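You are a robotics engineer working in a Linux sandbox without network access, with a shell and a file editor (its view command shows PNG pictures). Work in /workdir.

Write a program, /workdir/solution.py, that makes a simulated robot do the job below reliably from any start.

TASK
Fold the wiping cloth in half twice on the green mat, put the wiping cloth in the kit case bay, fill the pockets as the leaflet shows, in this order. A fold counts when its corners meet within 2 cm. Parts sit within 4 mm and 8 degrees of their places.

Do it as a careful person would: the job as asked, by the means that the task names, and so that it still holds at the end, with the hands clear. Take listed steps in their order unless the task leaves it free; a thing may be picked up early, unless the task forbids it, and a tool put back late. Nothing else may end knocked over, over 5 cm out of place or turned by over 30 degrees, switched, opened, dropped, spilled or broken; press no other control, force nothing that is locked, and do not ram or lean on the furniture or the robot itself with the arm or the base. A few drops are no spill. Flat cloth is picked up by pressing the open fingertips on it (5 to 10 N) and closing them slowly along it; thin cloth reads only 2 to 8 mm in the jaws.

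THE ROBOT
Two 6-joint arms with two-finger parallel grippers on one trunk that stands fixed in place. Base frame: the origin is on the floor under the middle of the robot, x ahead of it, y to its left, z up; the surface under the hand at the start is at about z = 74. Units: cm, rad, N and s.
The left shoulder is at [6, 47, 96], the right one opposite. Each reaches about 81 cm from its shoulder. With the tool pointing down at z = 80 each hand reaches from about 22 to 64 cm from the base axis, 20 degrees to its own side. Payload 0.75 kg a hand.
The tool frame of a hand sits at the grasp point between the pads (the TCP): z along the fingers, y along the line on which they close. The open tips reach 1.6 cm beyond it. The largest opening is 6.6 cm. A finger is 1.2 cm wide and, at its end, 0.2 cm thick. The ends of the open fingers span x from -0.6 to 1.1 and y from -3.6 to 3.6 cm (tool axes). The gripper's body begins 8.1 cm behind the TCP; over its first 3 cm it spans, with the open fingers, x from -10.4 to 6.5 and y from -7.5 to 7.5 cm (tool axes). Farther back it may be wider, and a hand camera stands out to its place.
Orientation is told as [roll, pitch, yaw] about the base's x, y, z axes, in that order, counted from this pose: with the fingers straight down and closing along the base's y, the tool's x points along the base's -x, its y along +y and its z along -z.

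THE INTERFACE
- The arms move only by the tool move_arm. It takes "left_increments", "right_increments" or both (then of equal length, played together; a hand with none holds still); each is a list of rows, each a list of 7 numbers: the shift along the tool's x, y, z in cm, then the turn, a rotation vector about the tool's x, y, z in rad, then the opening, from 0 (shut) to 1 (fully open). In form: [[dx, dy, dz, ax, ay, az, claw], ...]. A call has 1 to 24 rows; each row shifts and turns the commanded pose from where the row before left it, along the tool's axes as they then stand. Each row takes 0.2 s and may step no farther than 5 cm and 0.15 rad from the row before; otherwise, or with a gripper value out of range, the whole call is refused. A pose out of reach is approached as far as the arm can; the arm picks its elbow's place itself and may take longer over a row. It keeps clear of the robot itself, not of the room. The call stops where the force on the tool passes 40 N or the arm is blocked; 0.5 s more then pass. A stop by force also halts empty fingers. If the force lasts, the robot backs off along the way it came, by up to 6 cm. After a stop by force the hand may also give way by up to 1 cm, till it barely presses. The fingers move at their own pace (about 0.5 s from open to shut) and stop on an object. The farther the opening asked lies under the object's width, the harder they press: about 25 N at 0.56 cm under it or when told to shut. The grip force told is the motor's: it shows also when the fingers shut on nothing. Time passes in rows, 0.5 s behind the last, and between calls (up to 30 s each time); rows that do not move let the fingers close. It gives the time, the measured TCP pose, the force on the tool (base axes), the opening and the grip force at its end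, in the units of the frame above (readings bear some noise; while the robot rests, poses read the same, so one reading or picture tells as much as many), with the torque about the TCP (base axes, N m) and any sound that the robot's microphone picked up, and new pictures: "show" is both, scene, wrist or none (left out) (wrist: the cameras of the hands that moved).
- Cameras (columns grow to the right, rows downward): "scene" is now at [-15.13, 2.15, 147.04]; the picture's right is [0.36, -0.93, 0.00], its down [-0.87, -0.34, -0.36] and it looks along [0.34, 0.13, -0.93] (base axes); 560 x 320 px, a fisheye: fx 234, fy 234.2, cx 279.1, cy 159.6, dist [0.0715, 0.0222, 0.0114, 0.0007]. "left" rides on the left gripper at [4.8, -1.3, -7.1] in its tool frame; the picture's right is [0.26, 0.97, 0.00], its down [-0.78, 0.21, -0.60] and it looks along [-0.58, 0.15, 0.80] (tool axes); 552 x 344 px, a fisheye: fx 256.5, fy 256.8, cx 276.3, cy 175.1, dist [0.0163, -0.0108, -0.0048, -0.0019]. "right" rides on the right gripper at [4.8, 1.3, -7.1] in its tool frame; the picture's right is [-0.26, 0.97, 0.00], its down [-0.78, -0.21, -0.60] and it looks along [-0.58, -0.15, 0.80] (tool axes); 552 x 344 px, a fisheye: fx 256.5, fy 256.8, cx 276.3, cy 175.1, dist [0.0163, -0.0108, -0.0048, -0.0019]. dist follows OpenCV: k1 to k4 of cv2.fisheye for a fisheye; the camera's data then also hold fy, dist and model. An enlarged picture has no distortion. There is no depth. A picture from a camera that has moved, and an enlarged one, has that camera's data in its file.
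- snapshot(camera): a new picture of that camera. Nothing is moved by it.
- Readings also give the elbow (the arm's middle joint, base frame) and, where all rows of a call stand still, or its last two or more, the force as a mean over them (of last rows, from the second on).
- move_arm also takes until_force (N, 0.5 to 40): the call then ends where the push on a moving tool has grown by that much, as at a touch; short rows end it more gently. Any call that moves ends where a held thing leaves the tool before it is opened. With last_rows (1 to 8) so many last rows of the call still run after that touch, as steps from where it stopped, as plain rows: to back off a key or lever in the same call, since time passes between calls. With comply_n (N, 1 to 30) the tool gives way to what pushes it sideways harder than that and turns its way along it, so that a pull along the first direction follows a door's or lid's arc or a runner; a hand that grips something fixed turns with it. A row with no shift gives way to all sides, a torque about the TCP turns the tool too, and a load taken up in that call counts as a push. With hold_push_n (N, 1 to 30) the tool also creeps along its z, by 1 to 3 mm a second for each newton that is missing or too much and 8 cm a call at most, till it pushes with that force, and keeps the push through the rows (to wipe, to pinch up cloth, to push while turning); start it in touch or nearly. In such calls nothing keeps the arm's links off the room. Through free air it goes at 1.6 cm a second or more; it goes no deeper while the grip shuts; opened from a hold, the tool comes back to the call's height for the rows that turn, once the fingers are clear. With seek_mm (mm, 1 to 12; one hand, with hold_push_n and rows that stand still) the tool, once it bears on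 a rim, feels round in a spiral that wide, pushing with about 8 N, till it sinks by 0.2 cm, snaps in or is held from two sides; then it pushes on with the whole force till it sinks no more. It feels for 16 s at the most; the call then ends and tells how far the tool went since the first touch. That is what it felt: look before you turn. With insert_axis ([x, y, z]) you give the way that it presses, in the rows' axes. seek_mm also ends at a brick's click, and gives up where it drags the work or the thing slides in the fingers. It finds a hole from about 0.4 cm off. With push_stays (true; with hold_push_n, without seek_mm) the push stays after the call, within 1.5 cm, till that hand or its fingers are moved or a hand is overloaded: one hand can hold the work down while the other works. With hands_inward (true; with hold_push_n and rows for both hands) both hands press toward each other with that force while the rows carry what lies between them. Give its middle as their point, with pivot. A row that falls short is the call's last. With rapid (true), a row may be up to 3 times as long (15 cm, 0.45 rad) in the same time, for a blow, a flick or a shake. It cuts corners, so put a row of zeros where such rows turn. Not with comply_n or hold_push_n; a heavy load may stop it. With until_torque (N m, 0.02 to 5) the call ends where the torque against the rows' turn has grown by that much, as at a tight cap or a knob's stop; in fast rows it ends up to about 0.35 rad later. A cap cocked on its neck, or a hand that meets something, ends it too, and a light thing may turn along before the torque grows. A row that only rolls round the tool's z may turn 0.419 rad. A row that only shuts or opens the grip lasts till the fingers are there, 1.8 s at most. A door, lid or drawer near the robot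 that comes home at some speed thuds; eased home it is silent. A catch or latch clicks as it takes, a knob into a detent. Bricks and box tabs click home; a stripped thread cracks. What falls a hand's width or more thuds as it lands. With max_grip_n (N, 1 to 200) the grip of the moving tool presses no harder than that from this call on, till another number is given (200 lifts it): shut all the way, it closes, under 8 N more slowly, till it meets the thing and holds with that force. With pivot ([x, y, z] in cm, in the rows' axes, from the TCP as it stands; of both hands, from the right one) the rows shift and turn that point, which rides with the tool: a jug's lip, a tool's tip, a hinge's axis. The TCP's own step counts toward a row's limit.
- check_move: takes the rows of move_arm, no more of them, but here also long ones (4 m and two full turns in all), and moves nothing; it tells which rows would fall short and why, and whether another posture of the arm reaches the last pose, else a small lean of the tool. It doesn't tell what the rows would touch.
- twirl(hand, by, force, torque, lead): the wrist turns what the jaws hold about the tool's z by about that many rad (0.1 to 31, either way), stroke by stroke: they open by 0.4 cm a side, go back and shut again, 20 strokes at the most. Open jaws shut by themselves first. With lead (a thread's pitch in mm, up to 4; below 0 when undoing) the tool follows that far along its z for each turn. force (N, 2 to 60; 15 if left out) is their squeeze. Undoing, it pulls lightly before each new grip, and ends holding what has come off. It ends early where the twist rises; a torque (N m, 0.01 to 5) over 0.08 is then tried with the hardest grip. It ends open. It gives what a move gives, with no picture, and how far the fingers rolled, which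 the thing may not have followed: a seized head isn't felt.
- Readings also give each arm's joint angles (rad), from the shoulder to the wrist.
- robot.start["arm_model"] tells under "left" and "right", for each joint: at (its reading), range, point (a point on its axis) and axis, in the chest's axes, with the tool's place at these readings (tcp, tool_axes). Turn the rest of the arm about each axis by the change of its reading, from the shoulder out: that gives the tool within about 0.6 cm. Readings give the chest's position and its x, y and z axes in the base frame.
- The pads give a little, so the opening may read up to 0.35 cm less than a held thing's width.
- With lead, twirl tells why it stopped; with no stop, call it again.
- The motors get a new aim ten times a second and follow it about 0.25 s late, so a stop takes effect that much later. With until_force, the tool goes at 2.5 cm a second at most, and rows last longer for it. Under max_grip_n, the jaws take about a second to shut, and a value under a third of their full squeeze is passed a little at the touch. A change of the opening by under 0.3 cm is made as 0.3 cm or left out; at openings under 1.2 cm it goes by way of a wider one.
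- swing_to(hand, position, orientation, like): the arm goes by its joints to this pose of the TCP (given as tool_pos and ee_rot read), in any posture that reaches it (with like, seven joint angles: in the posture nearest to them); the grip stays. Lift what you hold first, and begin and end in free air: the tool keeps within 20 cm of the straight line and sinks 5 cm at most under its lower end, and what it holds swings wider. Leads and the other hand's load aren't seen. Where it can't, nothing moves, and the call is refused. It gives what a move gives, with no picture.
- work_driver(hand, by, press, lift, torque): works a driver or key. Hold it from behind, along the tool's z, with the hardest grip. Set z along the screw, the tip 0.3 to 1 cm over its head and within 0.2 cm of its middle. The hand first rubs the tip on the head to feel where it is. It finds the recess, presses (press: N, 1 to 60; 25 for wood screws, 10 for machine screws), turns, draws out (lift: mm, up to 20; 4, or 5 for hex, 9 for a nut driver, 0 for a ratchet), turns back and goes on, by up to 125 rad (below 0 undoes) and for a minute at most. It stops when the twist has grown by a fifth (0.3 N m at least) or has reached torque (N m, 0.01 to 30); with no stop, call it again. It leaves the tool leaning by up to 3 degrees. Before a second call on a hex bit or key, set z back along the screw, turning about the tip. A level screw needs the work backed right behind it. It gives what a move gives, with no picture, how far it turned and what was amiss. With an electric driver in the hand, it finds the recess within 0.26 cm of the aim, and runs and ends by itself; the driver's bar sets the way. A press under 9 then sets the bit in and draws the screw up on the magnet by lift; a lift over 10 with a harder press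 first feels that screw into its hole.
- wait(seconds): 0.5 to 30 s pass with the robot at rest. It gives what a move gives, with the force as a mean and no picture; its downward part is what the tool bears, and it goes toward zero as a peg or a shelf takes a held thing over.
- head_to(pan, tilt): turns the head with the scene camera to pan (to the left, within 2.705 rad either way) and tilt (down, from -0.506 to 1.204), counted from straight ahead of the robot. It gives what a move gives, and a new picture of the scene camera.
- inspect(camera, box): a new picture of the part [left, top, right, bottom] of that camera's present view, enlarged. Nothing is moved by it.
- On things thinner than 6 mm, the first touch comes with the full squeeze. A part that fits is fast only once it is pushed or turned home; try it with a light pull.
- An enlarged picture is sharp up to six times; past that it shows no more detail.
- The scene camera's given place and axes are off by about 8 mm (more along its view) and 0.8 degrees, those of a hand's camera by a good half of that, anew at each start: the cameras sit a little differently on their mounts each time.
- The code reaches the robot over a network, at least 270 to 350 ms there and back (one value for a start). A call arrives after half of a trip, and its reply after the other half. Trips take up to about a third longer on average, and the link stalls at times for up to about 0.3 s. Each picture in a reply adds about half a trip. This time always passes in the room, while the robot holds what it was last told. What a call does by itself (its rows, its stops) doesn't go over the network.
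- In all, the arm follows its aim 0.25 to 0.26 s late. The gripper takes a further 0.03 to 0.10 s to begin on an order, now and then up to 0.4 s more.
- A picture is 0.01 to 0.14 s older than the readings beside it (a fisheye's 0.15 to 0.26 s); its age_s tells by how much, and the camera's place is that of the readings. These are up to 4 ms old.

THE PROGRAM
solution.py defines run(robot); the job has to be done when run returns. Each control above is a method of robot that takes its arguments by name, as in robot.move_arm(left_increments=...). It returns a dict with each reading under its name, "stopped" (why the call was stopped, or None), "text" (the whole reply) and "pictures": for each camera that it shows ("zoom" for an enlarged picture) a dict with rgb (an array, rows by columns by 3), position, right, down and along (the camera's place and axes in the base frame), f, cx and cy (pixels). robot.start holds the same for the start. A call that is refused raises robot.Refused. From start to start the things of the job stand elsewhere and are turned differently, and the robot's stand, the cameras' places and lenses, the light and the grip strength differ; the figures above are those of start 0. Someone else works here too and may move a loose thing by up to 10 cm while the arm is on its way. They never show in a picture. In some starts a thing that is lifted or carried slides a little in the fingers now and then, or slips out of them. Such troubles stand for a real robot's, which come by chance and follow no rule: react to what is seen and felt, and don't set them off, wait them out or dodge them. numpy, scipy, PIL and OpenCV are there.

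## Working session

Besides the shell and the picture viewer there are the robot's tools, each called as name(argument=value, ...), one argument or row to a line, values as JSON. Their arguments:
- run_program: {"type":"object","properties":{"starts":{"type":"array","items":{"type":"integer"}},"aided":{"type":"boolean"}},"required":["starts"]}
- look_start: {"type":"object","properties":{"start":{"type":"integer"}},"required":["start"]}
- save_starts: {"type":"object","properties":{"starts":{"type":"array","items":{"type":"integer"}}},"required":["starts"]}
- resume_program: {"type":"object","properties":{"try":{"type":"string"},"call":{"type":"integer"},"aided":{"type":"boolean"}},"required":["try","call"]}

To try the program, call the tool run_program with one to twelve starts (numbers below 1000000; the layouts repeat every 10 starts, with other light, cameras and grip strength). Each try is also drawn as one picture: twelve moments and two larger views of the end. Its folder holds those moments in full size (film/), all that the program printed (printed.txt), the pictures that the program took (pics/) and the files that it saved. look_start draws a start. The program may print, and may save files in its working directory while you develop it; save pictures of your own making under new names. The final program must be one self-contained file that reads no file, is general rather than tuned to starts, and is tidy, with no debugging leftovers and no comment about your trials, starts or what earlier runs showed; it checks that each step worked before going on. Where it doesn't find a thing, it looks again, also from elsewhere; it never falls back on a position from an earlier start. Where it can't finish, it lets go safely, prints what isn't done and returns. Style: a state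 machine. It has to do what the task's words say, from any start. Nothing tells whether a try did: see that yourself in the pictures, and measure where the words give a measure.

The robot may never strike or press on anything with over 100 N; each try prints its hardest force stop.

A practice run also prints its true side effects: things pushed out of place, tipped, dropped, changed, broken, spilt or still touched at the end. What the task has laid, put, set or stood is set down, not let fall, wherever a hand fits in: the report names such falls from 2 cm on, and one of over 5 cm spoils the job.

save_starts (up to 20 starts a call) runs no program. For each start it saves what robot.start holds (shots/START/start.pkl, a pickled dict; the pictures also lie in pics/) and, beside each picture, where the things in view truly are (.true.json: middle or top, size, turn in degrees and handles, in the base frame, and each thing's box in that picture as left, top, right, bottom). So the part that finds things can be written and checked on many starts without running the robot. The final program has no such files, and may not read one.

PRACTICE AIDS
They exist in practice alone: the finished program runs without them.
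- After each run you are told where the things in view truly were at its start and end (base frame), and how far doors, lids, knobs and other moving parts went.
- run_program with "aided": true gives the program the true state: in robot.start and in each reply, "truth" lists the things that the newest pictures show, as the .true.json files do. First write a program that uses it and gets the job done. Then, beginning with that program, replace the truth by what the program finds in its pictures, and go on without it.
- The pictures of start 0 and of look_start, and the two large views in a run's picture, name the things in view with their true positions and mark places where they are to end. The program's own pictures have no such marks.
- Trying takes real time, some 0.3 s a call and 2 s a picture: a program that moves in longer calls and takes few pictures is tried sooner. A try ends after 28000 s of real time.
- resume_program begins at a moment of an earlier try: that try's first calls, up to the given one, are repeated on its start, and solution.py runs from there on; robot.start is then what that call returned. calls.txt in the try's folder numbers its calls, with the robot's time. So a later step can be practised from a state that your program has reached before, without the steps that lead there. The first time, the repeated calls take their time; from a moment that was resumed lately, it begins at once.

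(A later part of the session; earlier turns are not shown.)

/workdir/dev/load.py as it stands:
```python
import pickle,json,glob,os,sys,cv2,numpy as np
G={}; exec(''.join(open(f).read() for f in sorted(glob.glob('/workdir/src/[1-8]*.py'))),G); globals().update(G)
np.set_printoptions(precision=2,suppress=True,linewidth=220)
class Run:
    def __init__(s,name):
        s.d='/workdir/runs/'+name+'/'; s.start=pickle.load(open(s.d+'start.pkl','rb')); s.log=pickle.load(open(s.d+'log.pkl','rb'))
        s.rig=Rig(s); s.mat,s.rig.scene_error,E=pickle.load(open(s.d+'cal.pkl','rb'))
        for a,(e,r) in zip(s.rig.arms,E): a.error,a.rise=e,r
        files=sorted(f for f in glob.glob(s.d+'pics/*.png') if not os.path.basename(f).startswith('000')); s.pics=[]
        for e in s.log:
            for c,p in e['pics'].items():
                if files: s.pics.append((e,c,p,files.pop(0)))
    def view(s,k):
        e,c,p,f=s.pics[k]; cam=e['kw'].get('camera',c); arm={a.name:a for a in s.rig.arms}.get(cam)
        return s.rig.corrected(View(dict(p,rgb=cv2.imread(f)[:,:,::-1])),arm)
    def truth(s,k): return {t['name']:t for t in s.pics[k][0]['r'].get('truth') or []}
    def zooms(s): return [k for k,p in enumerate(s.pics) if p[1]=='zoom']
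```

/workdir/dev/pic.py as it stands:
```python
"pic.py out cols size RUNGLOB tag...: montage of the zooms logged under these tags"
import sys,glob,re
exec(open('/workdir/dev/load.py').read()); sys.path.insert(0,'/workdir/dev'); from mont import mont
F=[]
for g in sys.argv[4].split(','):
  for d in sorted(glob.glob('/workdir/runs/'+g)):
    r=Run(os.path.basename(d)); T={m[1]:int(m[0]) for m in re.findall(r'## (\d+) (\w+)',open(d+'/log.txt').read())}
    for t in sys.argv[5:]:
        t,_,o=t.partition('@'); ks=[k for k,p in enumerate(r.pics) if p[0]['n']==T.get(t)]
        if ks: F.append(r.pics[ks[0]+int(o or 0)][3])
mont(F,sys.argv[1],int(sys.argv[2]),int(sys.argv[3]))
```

```bash
cd /workdir; cat src/10_geom.py src/20_arm.py
```

```text
import copy
from collections import namedtuple

import cv2
import numpy as np
from scipy import ndimage
from scipy.optimize import least_squares
from scipy.spatial.transform import Rotation

# Lengths are in cm and angles in rad. The work frame is the base frame with the table top at TABLE.
TABLE = 74.0
MAT_SIDE = 44.0
AHEAD, LEFT, UP = np.eye(3)
STILL = np.zeros(3)
TOOL_DOWN = np.diag([-1.0, 1.0, -1.0])
FULL_GAP = 6.6
TIP = 1.6


class Trouble(Exception):
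    """A step cannot be done."""


# ---------------------------------------------------------------- geometry

Pose = namedtuple("Pose", "p R")


def turn(vector):
    return Rotation.from_rotvec(vector).as_matrix()


def turn_of(matrix):
    return Rotation.from_matrix(matrix).as_rotvec()


def ry(angle):
    c, s = np.cos(angle), np.sin(angle)
    return np.array([[c, 0, s], [0, 1, 0], [-s, 0, c]])


def rz(angle):
    c, s = np.cos(angle), np.sin(angle)
    return np.array([[c, -s, 0], [s, c, 0], [0, 0, 1]])


def norm(vector):
    return np.linalg.norm(vector, axis=-1)


def unit(vector):
    return np.asarray(vector, float) / (norm(vector)[..., None] + 1e-12)


def at(point, z):
    """The point at another height."""
    return np.array([point[0], point[1], z], float)


def heading(vector):
    return np.arctan2(vector[1], vector[0])


def toward(angle):
    return np.array([np.cos(angle), np.sin(angle), 0.0])


def left_of(direction):
    return np.cross(UP, direction)


def tilt(direction, angle):
    """The turn that swings a downward tool's fingertips toward this level direction."""
    return turn(np.cross(direction, UP) * angle)


def tipped(tip, R):
    """The pose that has its fingertips at this point."""
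    return Pose(tip - R[:, 2] * TIP, R)


def raised(pose, height):
    return Pose(pose.p + UP * height, pose.R)


def wrap(angle, period=2 * np.pi):
    return (angle + period / 2) % period - period / 2


class View:
    """A picture with its camera, fisheye or pinhole."""

    def __init__(self, picture):
        self.rgb = np.asarray(picture["rgb"], np.float32)
        u, _, v = np.linalg.svd(np.array([picture["right"], picture["down"], picture["along"]], float).T)
        self.told = self.pose = Pose(np.array(picture["position"], float), u @ v)
        self.focal = np.array([picture["f"], picture.get("fy", picture["f"])], float)
        self.centre = np.array([picture["cx"], picture["cy"]], float)
        self.dist = picture.get("dist")

    def placed(self, pose):
        other = copy.copy(self)
        other.pose = pose
        return other

    def stretch(self, angle):
        square, k = angle * angle, self.dist
        return 1 + square * (k[0] + square * (k[1] + square * (k[2] + square * k[3])))

    def project(self, points):
        d = (np.asarray(points, float) - self.pose.p) @ self.pose.R
        if self.dist is None:
            return self.centre + self.focal * d[..., :2] / np.maximum(d[..., 2:], 1e-3)
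        radius = np.hypot(d[..., 0], d[..., 1]) + 1e-12
        angle = np.minimum(np.arctan2(radius, d[..., 2]), 1.45)
        return self.centre + self.focal * d[..., :2] * (angle * self.stretch(angle) / radius)[..., None]

    def ray(self, pixels):
        m = (np.asarray(pixels, float) - self.centre) / self.focal
        if self.dist is None:
            d = np.concatenate([m, np.ones_like(m[..., :1])], -1)
        else:
            angle = bent = norm(m) + 1e-12
            for _ in range(12):
                angle = bent / self.stretch(np.minimum(angle, 1.45))
            d = np.concatenate([m * (np.sin(angle) / bent)[..., None], np.cos(angle)[..., None]], -1)
        return unit(d) @ self.pose.R.T

    def hit(self, pixels, z):
        """Where the rays of these pixels meet the level z."""
        d = self.ray(pixels)
        return self.pose.p + d * (z - self.pose.p[2]) / np.minimum(d[..., 2:], -1e-3)


def sample(image, pixels, outside=0.0):
    return ndimage.map_coordinates(image, [pixels[..., 1], pixels[..., 0]], order=1, cval=outside)


# ---------------------------------------------------------------- arms

class Arm:
    """Kinematics of one arm, and the error between its readings and its true pose."""

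    UPPER, FORE, HAND = np.array([6.0, 0.0, 30.0]), 30.0, 19.97
    # Spread of the error: camera shift and turn on its mount, then the six joints' offsets.
    SPREAD = np.array([0.5] * 3 + [0.008] * 3 + [0.02] * 3 + [0.04] * 3)

    def __init__(self, name, start):
        self.name = name
        self.side = 1 if name == "left" else -1
        self.shoulder = np.array([6.0, 47.0 * self.side, 96.0])
        self.error = np.zeros(12)
        self.rise = 0.0
        self.update(start)
        self.aim = self.read.R
        self.opening = FULL_GAP if self.gap > FULL_GAP - 0.3 else self.gap
        self.whole = View(start["pictures"][name])
        camera = self.whole.told
        self.mount = Pose(self.read.R.T @ (camera.p - self.read.p), self.read.R.T @ camera.R)

    def update(self, reply):
        value = lambda key: np.array(reply[f"{self.name}_{key}"], float)
        self.read = Pose(value("tool_pos"), Rotation.from_euler("xyz", value("ee_rot")).as_matrix() @ TOOL_DOWN)
        self.gap, self.squeeze = float(value("finger_gap")), float(value("grip_force"))
        self.force, self.torque = value("force"), value("torque")
        self.angles = value("joint angles")

    def forward(self, q):
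        upper = rz(q[0]) @ ry(q[1])
        fore = upper @ ry(q[2])
        tool = fore @ rz(q[3]) @ ry(q[4]) @ rz(q[5])
        return Pose(self.shoulder + upper @ self.UPPER + fore[:, 2] * self.FORE + tool[:, 2] * self.HAND, tool)

    def inverse(self, pose):
        wrist = pose.p - pose.R[:, 2] * self.HAND - self.shoulder
        upper, offset = norm(self.UPPER), np.arctan2(self.UPPER[0], self.UPPER[2])
        bend = np.arccos(np.clip((wrist @ wrist - upper ** 2 - self.FORE ** 2) / (2 * upper * self.FORE), -1, 1))
        lean = np.arctan2(norm(wrist[:2]), wrist[2]) - np.arctan2(self.FORE * np.sin(bend),
                                                                  upper + self.FORE * np.cos(bend))
        m = (rz(heading(wrist)) @ ry(lean + bend)).T @ pose.R
        return np.array([heading(wrist), lean - offset, bend + offset, np.arctan2(m[1, 2], m[0, 2]),
                         np.arccos(np.clip(m[2, 2], -1, 1)), np.arctan2(m[2, 1], -m[2, 0])])

    def true_of(self, read):
        pose = self.forward(self.inverse(read) + self.error[6:])
        return Pose(pose.p + UP * self.rise, pose.R)

    def reading_of(self, pose):
        """The reading that the arm gives when it truly is at this pose."""
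        read = pose
        for _ in range(3):
            true, model = self.true_of(read), self.forward(self.inverse(read))
            read = Pose(pose.p - true.p + model.p, pose.R @ true.R.T @ model.R)
        return read

    @property
    def pose(self):
        return self.true_of(self.read)

    def tool_in(self, view):
        """The true pose of the tool when its camera took this view."""
        R = view.told.R @ self.mount.R.T
        return self.true_of(Pose(view.told.p - R @ self.mount.p, R))

    def camera_at(self, tool):
        return Pose(tool.p + tool.R @ (self.mount.p + self.error[:3]), tool.R @ turn(self.error[3:6]) @ self.mount.R)

    def bearing(self, point):
        return heading(point - self.shoulder)

    @property
    def tip(self):
        pose = self.pose
        return pose.p + pose.R[:, 2] * TIP

    def reaches(self, pose):
        return norm(pose.p - pose.R[:, 2] * self.HAND - self.shoulder) < 59.3 and self.inverse(pose)[1] < 1.17

    def lean_for(self, tips, R, direction, least=0.0):
        """The least lean toward this direction with which the fingertips reach all these points."""
        for lean in np.arange(least, 1.2, 0.02):
            if all(self.reaches(tipped(tip, tilt(direction, lean) @ R)) for tip in tips):
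                return lean
        raise Trouble(f"the {self.name} hand cannot reach {np.round(tips[0])}")

    def reaching(self, tip, R):
        """The pose with the fingertips at this point, leaned outward from R as far as the reach needs."""
        out, closing = toward(self.bearing(tip)), unit(at(R[:, 1], 0))
        direction = unit(out - 0.5 * closing * (out @ closing))
        return tipped(tip, tilt(direction, self.lean_for([tip], R, direction)) @ R)

    def upright(self, point, yaw, least=0.0):
        """The pose at this point with the tool turned by yaw and pointing down as nearly as it can."""
        point, R = np.asarray(point, float), rz(yaw) @ TOOL_DOWN
        out = toward(self.bearing(point))
        return Pose(point, tilt(out, self.lean_for([point - UP * TIP], R, out, least)) @ R)


class Rig:
    """The robot: moves in the work frame and corrected pictures."""

    def __init__(self, robot):
        self.robot = robot
        self.left, self.right = self.arms = [Arm(name, robot.start) for name in ("left", "right")]
        self.scene_error = np.zeros(6)
        self.scene = View(robot.start["pictures"]["scene"])
        self.stopped = None

    def call(self, name, **arguments):
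        reply = getattr(self.robot, name)(**arguments)
        if "left_tool_pos" in reply:
            for arm in self.arms:
                arm.update(reply)
        return reply

    def play(self, rows, **options):
        """Runs rows that are given in the base frame as (shift, turn, opening). True if all of them ran."""
        count = max(len(each) for each in rows.values())
        for first in range(0, count, 24):
            increments, aims = {}, {}
            for arm, each in rows.items():
                each = each + [(STILL, STILL, each[-1][2])] * (count - len(each))
                R, out = arm.aim, []
                for shift, spin, opening in each[first:first + 24]:
                    out.append([float(v) for v in (*(R.T @ shift), *(R.T @ spin), opening / FULL_GAP)])
                    R = turn(spin) @ R
                increments[arm.name + "_increments"], aims[arm] = out, (R, opening)
            reply = self.call("move_arm", **increments, **options)
            short = "out of reach" in reply["text"]
            self.stopped = reply["stopped"] or ("out of reach" if short else None)
            for arm, (R, opening) in aims.items():
                arm.aim, arm.opening = arm.read.R if self.stopped else R, opening
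            if self.stopped:
                return False
        return True

    def move(self, paths, step=4.0, still=0, opening=None, **options):
        """Takes each arm through its poses, in step, starting from where it is measured to be."""
        rows = {arm: [] for arm in paths}
        last = {arm: arm.read for arm in paths}
        gaps = {arm: arm.opening if opening is None else opening for arm in paths}
        for index in range(max(len(path) for path in paths.values())):
            legs = {}
            for arm, path in paths.items():
                goal = arm.reading_of(path[min(index, len(path) - 1)])
                legs[arm], last[arm] = (goal.p - last[arm].p, turn_of(goal.R @ last[arm].R.T)), goal
            count = int(max(max(norm(shift) / step, norm(spin) / 0.14) for shift, spin in legs.values())) + 1
            for arm, (shift, spin) in legs.items():
                rows[arm] += [(shift / count, spin / count, gaps[arm])] * count
        for arm in paths:
            rows[arm] += [(STILL, STILL, gaps[arm])] * still
        return self.play(rows, **options)

    def settle(self, goals, tolerance=0.15, tries=3):
        """Corrects the arms until they rest at their goals."""
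        for _ in range(tries):
            off = {arm: [goal] for arm, goal in goals.items()
                   if norm(goal.p - arm.pose.p) > tolerance
                   or norm(turn_of(goal.R @ arm.pose.R.T)) > tolerance / 15}
            if not off or not self.move(off, still=2):
                break

    def follow(self, plans, **options):
        """Plays each arm's (pose, opening) steps as they stand, from wherever it is."""
        rows = {}
        for arm, plan in plans.items():
            reads = [arm.reading_of(pose) for pose, _ in plan]
            rows[arm] = [(b.p - a.p, turn_of(b.R @ a.R.T), opening)
                         for a, b, (_, opening) in zip(reads, reads[1:], plan[1:])]
        return self.play(rows, **options)

    def grip(self, arms, openings, **options):
        """Steps the fingers through these openings while the arms stand still."""
        return self.play({arm: [(STILL, STILL, gap) for gap in openings] for arm in arms}, **options)

    def corrected(self, view, arm=None):
        if arm:
            return view.placed(arm.camera_at(arm.tool_in(view)))
        p, R = view.told
        return view.placed(Pose(p + R @ self.scene_error[:3], R @ turn(self.scene_error[3:])))

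    def snapshot(self, arm=None):
        name = arm.name if arm else "scene"
        return self.corrected(View(self.call("snapshot", camera=name)["pictures"][name]), arm)

    def aim_head(self, pan, tilt):
        self.scene = View(self.call("head_to", pan=pan, tilt=tilt)["pictures"]["scene"])

    def zoom(self, points, arm=None):
        """An enlarged picture of these points, from the scene camera or from an arm's."""
        whole = arm.whole.placed(arm.camera_at(arm.pose)) if arm else self.corrected(self.scene)
        pixels = whole.project(points)
        size = np.array(whole.rgb.shape[1::-1]) - 1
        low = np.clip(pixels.min(0), 0, size - 40)
        high = np.clip(pixels.max(0), low + 40, size)
        reply = self.call("inspect", camera=arm.name if arm else "scene", box=[int(v) for v in (*low, *high)])
        return self.corrected(View(reply["pictures"]["zoom"]), arm)
```

```bash
cd /workdir; for d in $(ls -d runs/037_* | sort -t t -k3 -n); do echo "== $d"; grep -E "VAR|corner|FLAP|far |tip|MISS|!!" $d/log.txt | cut -c1-200; done
```

```text
== runs/037_start1
VAR {'push': 3.6, 'inset': 3.2, 'gap': 4.2, 'hover': 0.08, 'order': 1, 'low': 2.2}
MISS1 [ 0.1 -0.8] [ 0.2 -0.7]
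MISS1 [-0.9 -0.2] [-0.9 -0.2] len 31.7 31.7 0.0
corner [29.25 -2.25  0.  ] [29.7 -2.4 74.2] [29.5 -2.5 74.1] moved [2.3 0.2 0. ] crown 2.652427414820547
FLAP [-2.93 -2.7  -0.05] [-3.03 -3.6   0.45] for 3.4 3.4 gap 0.26
FLAP [ 3.13 -1.08 -2.35] [ 3.45 -0.78 -3.3 ]
far [52.35 -2.4   0.  ] [53.  -2.6 74.1] [52.1 -2.8 74.2] yaw 0.11
tip [-3.83  3.12 76.31] FLAP [ 2.29 -0.67 -2.55] [ 2.97  0.44 -3.16]
MISS2 [[0.4, -0.8, 0.1], [-0.3, 1.1, 0.8], [0.3, 0.3, 0.6], [-0.3, -0.7, 0.3]] pairs [0.7 1.  2.1 1.2] diag [1.2 1.9] xy 2.0
== runs/037_start12
VAR {'push': 4.4, 'inset': 4.0, 'gap': 4.2, 'hover': 0.08, 'order': 1, 'low': 2.8}
MISS1 [-0.2 -0.8] [ 0.2 -0.7]
MISS1 [-1.  0.] [-0.8 -0.2] len 31.6 31.4 0.03
corner [34.95 -3.06  0.  ] [30.6 -2.9 74.4] [30.1 -2.9 75. ] moved [7.4  0.07 0.  ] crown -2.147624052786934
FLAP [-8.8  -3.11 -0.96] [-10.09  -2.88  -0.96] for 3.5 3.2 gap 0.3
FLAP [ 9.03 -3.48  1.49] [ 9.22 -1.46  4.24]
    seen = Cloth(rig, far + ahead * 3 + aside * 3, 14, width=20, yaw=heading(ahead)); C = tell(rig, 'top2')
== runs/037_start23
VAR {'push': 3.6, 'inset': 4.8, 'gap': 4.2, 'hover': 0.08, 'order': -1, 'low': 2.8}
MISS1 [ 0.4 -0.5] [ 2.7 -0.5]
MISS1 [-0.4 -0.4] [-0.5 -2.3] len 31.9 31.8 -0.07
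corner [26.69 -0.5   0.  ] [29.1  0.7 74.1] [27.8 -1.  74.1] moved [0.75 0.65 0.  ] crown 4.275222775828128
FLAP [-0.63 -1.18  0.09] [-1.63 -1.25 -0.21] for 3.6 3.0 gap 0.28
FLAP [ 0.57 -0.51 -1.08] [ 1.56 -0.8  -0.95]
far [51.8  -3.53  0.  ] [54.  -2.8 74.1] [52.9 -3.7 74.1] yaw 0.0
tip [-4.04  3.6  76.8 ] FLAP [ 1.19  0.52 -0.8 ] [ 2.43  0.14 -0.79]
MISS2 [[2.3, 0.7, 0.1], [-2.1, 1.0, 0.6], [-1.5, -1.4, 1.4], [1.1, -0.4, 0.1]] pairs [1.6 2.6 4.4 3.1] diag [4.5 3.5] xy 4.4
== runs/037_start30
VAR {'push': 4.4, 'inset': 3.2, 'gap': 4.2, 'hover': 0.12, 'order': -1, 'low': 2.2}
MISS1 [ 0.3 -0.7] [ 0.7 -0.5]
MISS1 [-0.8 -0.3] [-0.7 -0.7] len 31.5 31.4 -0.04
corner [30.3   3.83  0.  ] [30.3  4.2 74.3] [29.9  3.4 74.7] moved [3.48 0.52 0.  ] crown 2.512665118897829
FLAP [-3.47 -1.91 -0.16] [-3.28 -4.1  -0.86] for 3.5 3.4 gap 0.31
FLAP [ 3.51 -1.45 -1.24] [ 4.36 -2.59 -2.42]
far [48.8   0.49  0.  ] [49.2 -0.7 74.1] [48.4 -0.8 74.2] yaw -0.06
tip [-3.25  3.72 76.23] FLAP [ 1.77 -2.58 -1.83] [ 3.77 -1.57 -2.67]
MISS2 [[-0.5, -1.1, 0.1], [0.3, 2.0, 0.6], [1.3, 0.4, 0.4], [-1.0, -1.4, 0.1]] pairs [0.6 1.9 3.2 2.9] diag [2.4 3.7] xy 3.6
== runs/037_start45
VAR {'push': 3.6, 'inset': 4.0, 'gap': 4.2, 'hover': 0.12, 'order': 1, 'low': 2.2}
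MISS1 [ 0.4 -0.5] [ 0.8 -0.4]
MISS1 [-0.7 -0.4] [-0.5 -0.7] len 31.9 31.7 -0.04
corner [29.25 -0.71  0.  ] [29.  -0.5 74.3] [28.6 -1.4 74.4] moved [2.28 0.47 0.  ] crown 2.569656505863223
FLAP [-3.97 -2.51  0.25] [-4.21 -4.22  1.05] for 3.4 3.6 gap 0.26
FLAP [ 3.71 -1.33 -2.45] [ 4.01  0.25 -4.86]
far [52.13 -3.34  0.  ] [52.4 -3.3 74.1] [51.7 -3.7 74.1] yaw 0.08
tip [-3.76  3.44 76.32] FLAP [ 2.48 -1.48 -2.43] [ 2.92 -0.21 -3.83]
MISS2 [[0.2, -1.5, 0.1], [-0.5, 1.8, 1.1], [0.7, 1.9, 0.9], [-0.3, -2.1, 0.1]] pairs [0.8 1.2 3.5 4.2] diag [3.5 4. ] xy 4.1
== runs/037_start56
VAR {'push': 4.4, 'inset': 4.8, 'gap': 4.2, 'hover': 0.12, 'order': 1, 'low': 2.8}
MISS1 [ 0.2 -0.8] [ 0.4 -0.7]
MISS1 [-0.9 -0.3] [-0.8 -0.3] len 31.5 31.4 -0.03
corner [29.1  -0.98  0.  ] [29.6 -0.9 74.4] [28.9 -1.1 74.9] moved [2.13 0.78 0.  ] crown 3.5530883389386134
FLAP [-2.12 -3.38 -0.24] [-2.21 -3.49 -0.04] for 3.6 3.6 gap 0.22
FLAP [ 3.04 -1.51 -2.63] [ 3.74 -1.14 -3.29]
far [51.07 -4.84  0.  ] [51.5 -4.4 74.1] [50.6 -4.7 74.2] yaw 0.07
tip [-4.72  4.32 76.79] FLAP [ 2.39 -1.67 -2.64] [ 3.02 -0.59 -3.12]
MISS2 [[0.5, -1.6, 0.1], [-0.9, 2.2, 1.4], [0.7, 1.6, 0.4], [-0.3, -2.2, 0.2]] pairs [1.  2.  4.3 4. ] diag [3.3 4.7] xy 4.5
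== runs/037_start67
VAR {'push': 3.6, 'inset': 3.2, 'gap': 5.2, 'hover': 0.08, 'order': -1, 'low': 2.8}
MISS1 [ 0.4 -0.9] [ 0.3 -0.8]
MISS1 [-1.  -0.5] [-0.9 -0.4] len 31.2 31.1 0.06
corner [35.54 -0.77  0.  ] [31.  -1.1 74.1] [30.1 -1.2 74.8] moved [7.28 0.4  0.  ] crown -2.2736566848582993
   !! 70 move_arm stopped in row 3 (left hand): the held thing left the tool; the commanded pose is now the measured one []
FLAP [-9.14 -2.51 -1.05] [-7.68 -1.5  -0.65] for 3.6 3.3 gap 0.23
FLAP [ 9.21 -1.82  4.03] [ 7.66 -2.15  3.38]
far [47.25 -3.57  0.  ] [47.3 -6.4 74.1] [42.3 -7.7 74.1] yaw -0.12
tip [-3.12  3.6  76.85] FLAP [-4.96 -4.72  7.7 ] [-1.8   0.14  1.46]
MISS2 [[1.2, -5.1, 0.1], [-6.3, 10.7, 2.1], [9.3, 0.8, 0.3], [-4.1, -6.4, 0.1]] pairs [ 5.5 18.6 17.6 15.2] diag [10.  17.4] xy 18.5
== runs/037_start78
VAR {'push': 4.4, 'inset': 4.0, 'gap': 5.2, 'hover': 0.08, 'order': -1, 'low': 2.2}
MISS1 [ 0.  -0.6] [ 0.6 -0.4]
MISS1 [-0.7  0. ] [-0.6 -0.6] len 31.7 31.6 0.04
corner [31.05 -3.18  0.  ] [30.6 -3.3 74.3] [30.2 -3.7 74.5] moved [3.36 0.34 0.  ] crown 2.4023680143679687
   !! 70 move_arm stopped in row 3 (left hand): the held thing left the tool; the commanded pose is now the measured one []
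FLAP [-3.38 -2.53  0.06] [-4.   -3.01 -0.74] for 3.6 3.3 gap 0.26
FLAP [ 3.45 -1.02 -2.5 ] [ 4.58 -2.29 -2.91]
far [48.28  0.86  0.  ] [48.5  0.4 74.1] [44.5 -0.1 74.2] yaw 0.2
tip [-4.21  2.55 76.2 ] FLAP [ 2.29 -0.44 -3.05] [ 2.42  0.22 -5.15]
MISS2 [[1.5, 0.4, 0.1], [0.4, 0.7, 2.5], [0.7, -1.5, 2.3], [-2.5, 0.4, 0.2]] pairs [4.  2.2 2.7 4.3] diag [3.  3.7] xy 4.0
== runs/037_start89
VAR {'push': 3.6, 'inset': 4.8, 'gap': 5.2, 'hover': 0.08, 'order': 1, 'low': 2.2}
MISS1 [ 0.2 -0.7] [ 0.4 -0.7]
MISS1 [-0.8 -0.1] [-0.6 -0.4] len 31.6 31.4 -0.01
corner [28.65 -0.93  0.  ] [28.7 -1.3 74.1] [27.9 -1.3 74.3] moved [0.94 0.78 0.  ] crown 3.9730185729968857
FLAP [-2.19 -1.19 -1.07] [-4.48 -2.22  0.73] for 3.6 3.1 gap 0.29
FLAP [ 2.6  -1.47  0.32] [ 4.33 -0.23 -2.34]
far [52.77 -4.31  0.  ] [52.4 -4.9 74.1] [51.4 -5.1 74.3] yaw 0.06
tip [-3.77  3.06 76.19] FLAP [ 1.24 -1.07  0.26] [ 2.64  0.37 -2.48]
MISS2 [[0.0, -2.2, 0.1], [-0.5, 2.2, 2.1], [1.3, 2.4, 0.3], [-1.0, -2.5, 0.3]] pairs [1.1 2.6 4.9 5.4] diag [4.8 5.1] xy 5.4
== runs/037_start92
VAR {'push': 4.4, 'inset': 3.2, 'gap': 5.2, 'hover': 0.12, 'order': 1, 'low': 2.8}
MISS1 [ 0.2 -0.9] [ 0.2 -0.7]
MISS1 [-1.  -0.3] [-0.9 -0.2] len 31.7 31.6 -0.01
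corner [35.1  -1.97  0.  ] [30.6 -2.4 74.4] [29.6 -2.3 75.2] moved [8.3  0.23 0.  ] crown -2.244664585566326
FLAP [-9.65 -3.39 -1.05] [-10.15  -3.6   -0.85] for 3.6 3.3 gap 0.3
FLAP [ 9.85 -3.84  1.18] [10.56 -3.31  1.91]
    seen = Cloth(rig, far + ahead * 3 + aside * 3, 14, width=20, yaw=heading(ahead)); C = tell(rig, 'top2')
== runs/037_start106
VAR {'push': 3.6, 'inset': 4.0, 'gap': 5.2, 'hover': 0.12, 'order': -1, 'low': 2.8}
MISS1 [ 0.2 -0.9] [ 0.2 -0.6]
MISS1 [-1.  -0.3] [-0.8 -0.2] len 31.8 31.6 -0.02
corner [33.45 -2.01  0.  ] [29.2 -2.  74.2] [28.6 -2.2 74.5] moved [6.79 0.28 0.  ] crown -1.408174168296077
FLAP [-6.84 -3.57 -1.1 ] [-8.44 -3.51 -1.1 ] for 3.5 3.3 gap 0.35
FLAP [ 7.48 -3.04  2.23] [ 7.6  -2.    2.45]
far [46.81 -1.93  0.  ] [45.1 -9.2 74.1] [43.3 -9.1 74.2] yaw -0.2
tip [-2.9   3.99 76.85] FLAP [-2.92 -1.7   0.81] [-0.88 -2.67 -1.81]
MISS2 [[-3.3, -6.3, 0.1], [-1.4, 8.2, 2.6], [9.6, 3.5, 0.2], [-5.0, -5.5, 0.2]] pairs [ 1.9 12.2 14.8 17.2] diag [16.2 14.4] xy 17.2
== runs/037_start113
VAR {'push': 4.4, 'inset': 4.8, 'gap': 5.2, 'hover': 0.12, 'order': -1, 'low': 2.2}
MISS1 [ 0.2 -0.7] [ 0.3 -0.6]
MISS1 [-0.7 -0.1] [-0.7 -0.4] len 31.3 31.3 0.01
corner [29.4  -1.92  0.  ] [30.7 -2.2 74.1] [30.  -2.3 74.1] moved [2.3  0.36 0.  ] crown 3.59985763977281
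   !! 70 move_arm stopped in row 3 (left hand): the held thing left the tool; the commanded pose is now the measured one []
FLAP [-2.51 -2.83  0.46] [-3.01 -3.13  0.56] for 3.4 3.1 gap 0.22
FLAP [ 2.37 -1.23 -2.58] [ 2.99  0.12 -2.91]
far [48.71  2.16  0.  ] [49.9  2.  74.1] [48.   2.  74.3] yaw 0.19
tip [-4.02  2.36 76.32] FLAP [ 3.53  0.16 -2.35] [ 3.    1.08 -3.19]
MISS2 [[0.2, -1.1, 0.1], [0.5, 1.6, 2.4], [0.9, 0.3, 0.1], [-1.7, -0.9, 0.3]] pairs [1.9 2.7 3.6 2.9] diag [1.6 3.9] xy 3.3
```

```bash
cd /workdir; python3 dev/pic.py view/a.png 6 310 '037_start1,037_start30,037_start45,037_start56' held lift2 top2 laid2 out2 fold2
```

```text
(no output)
```

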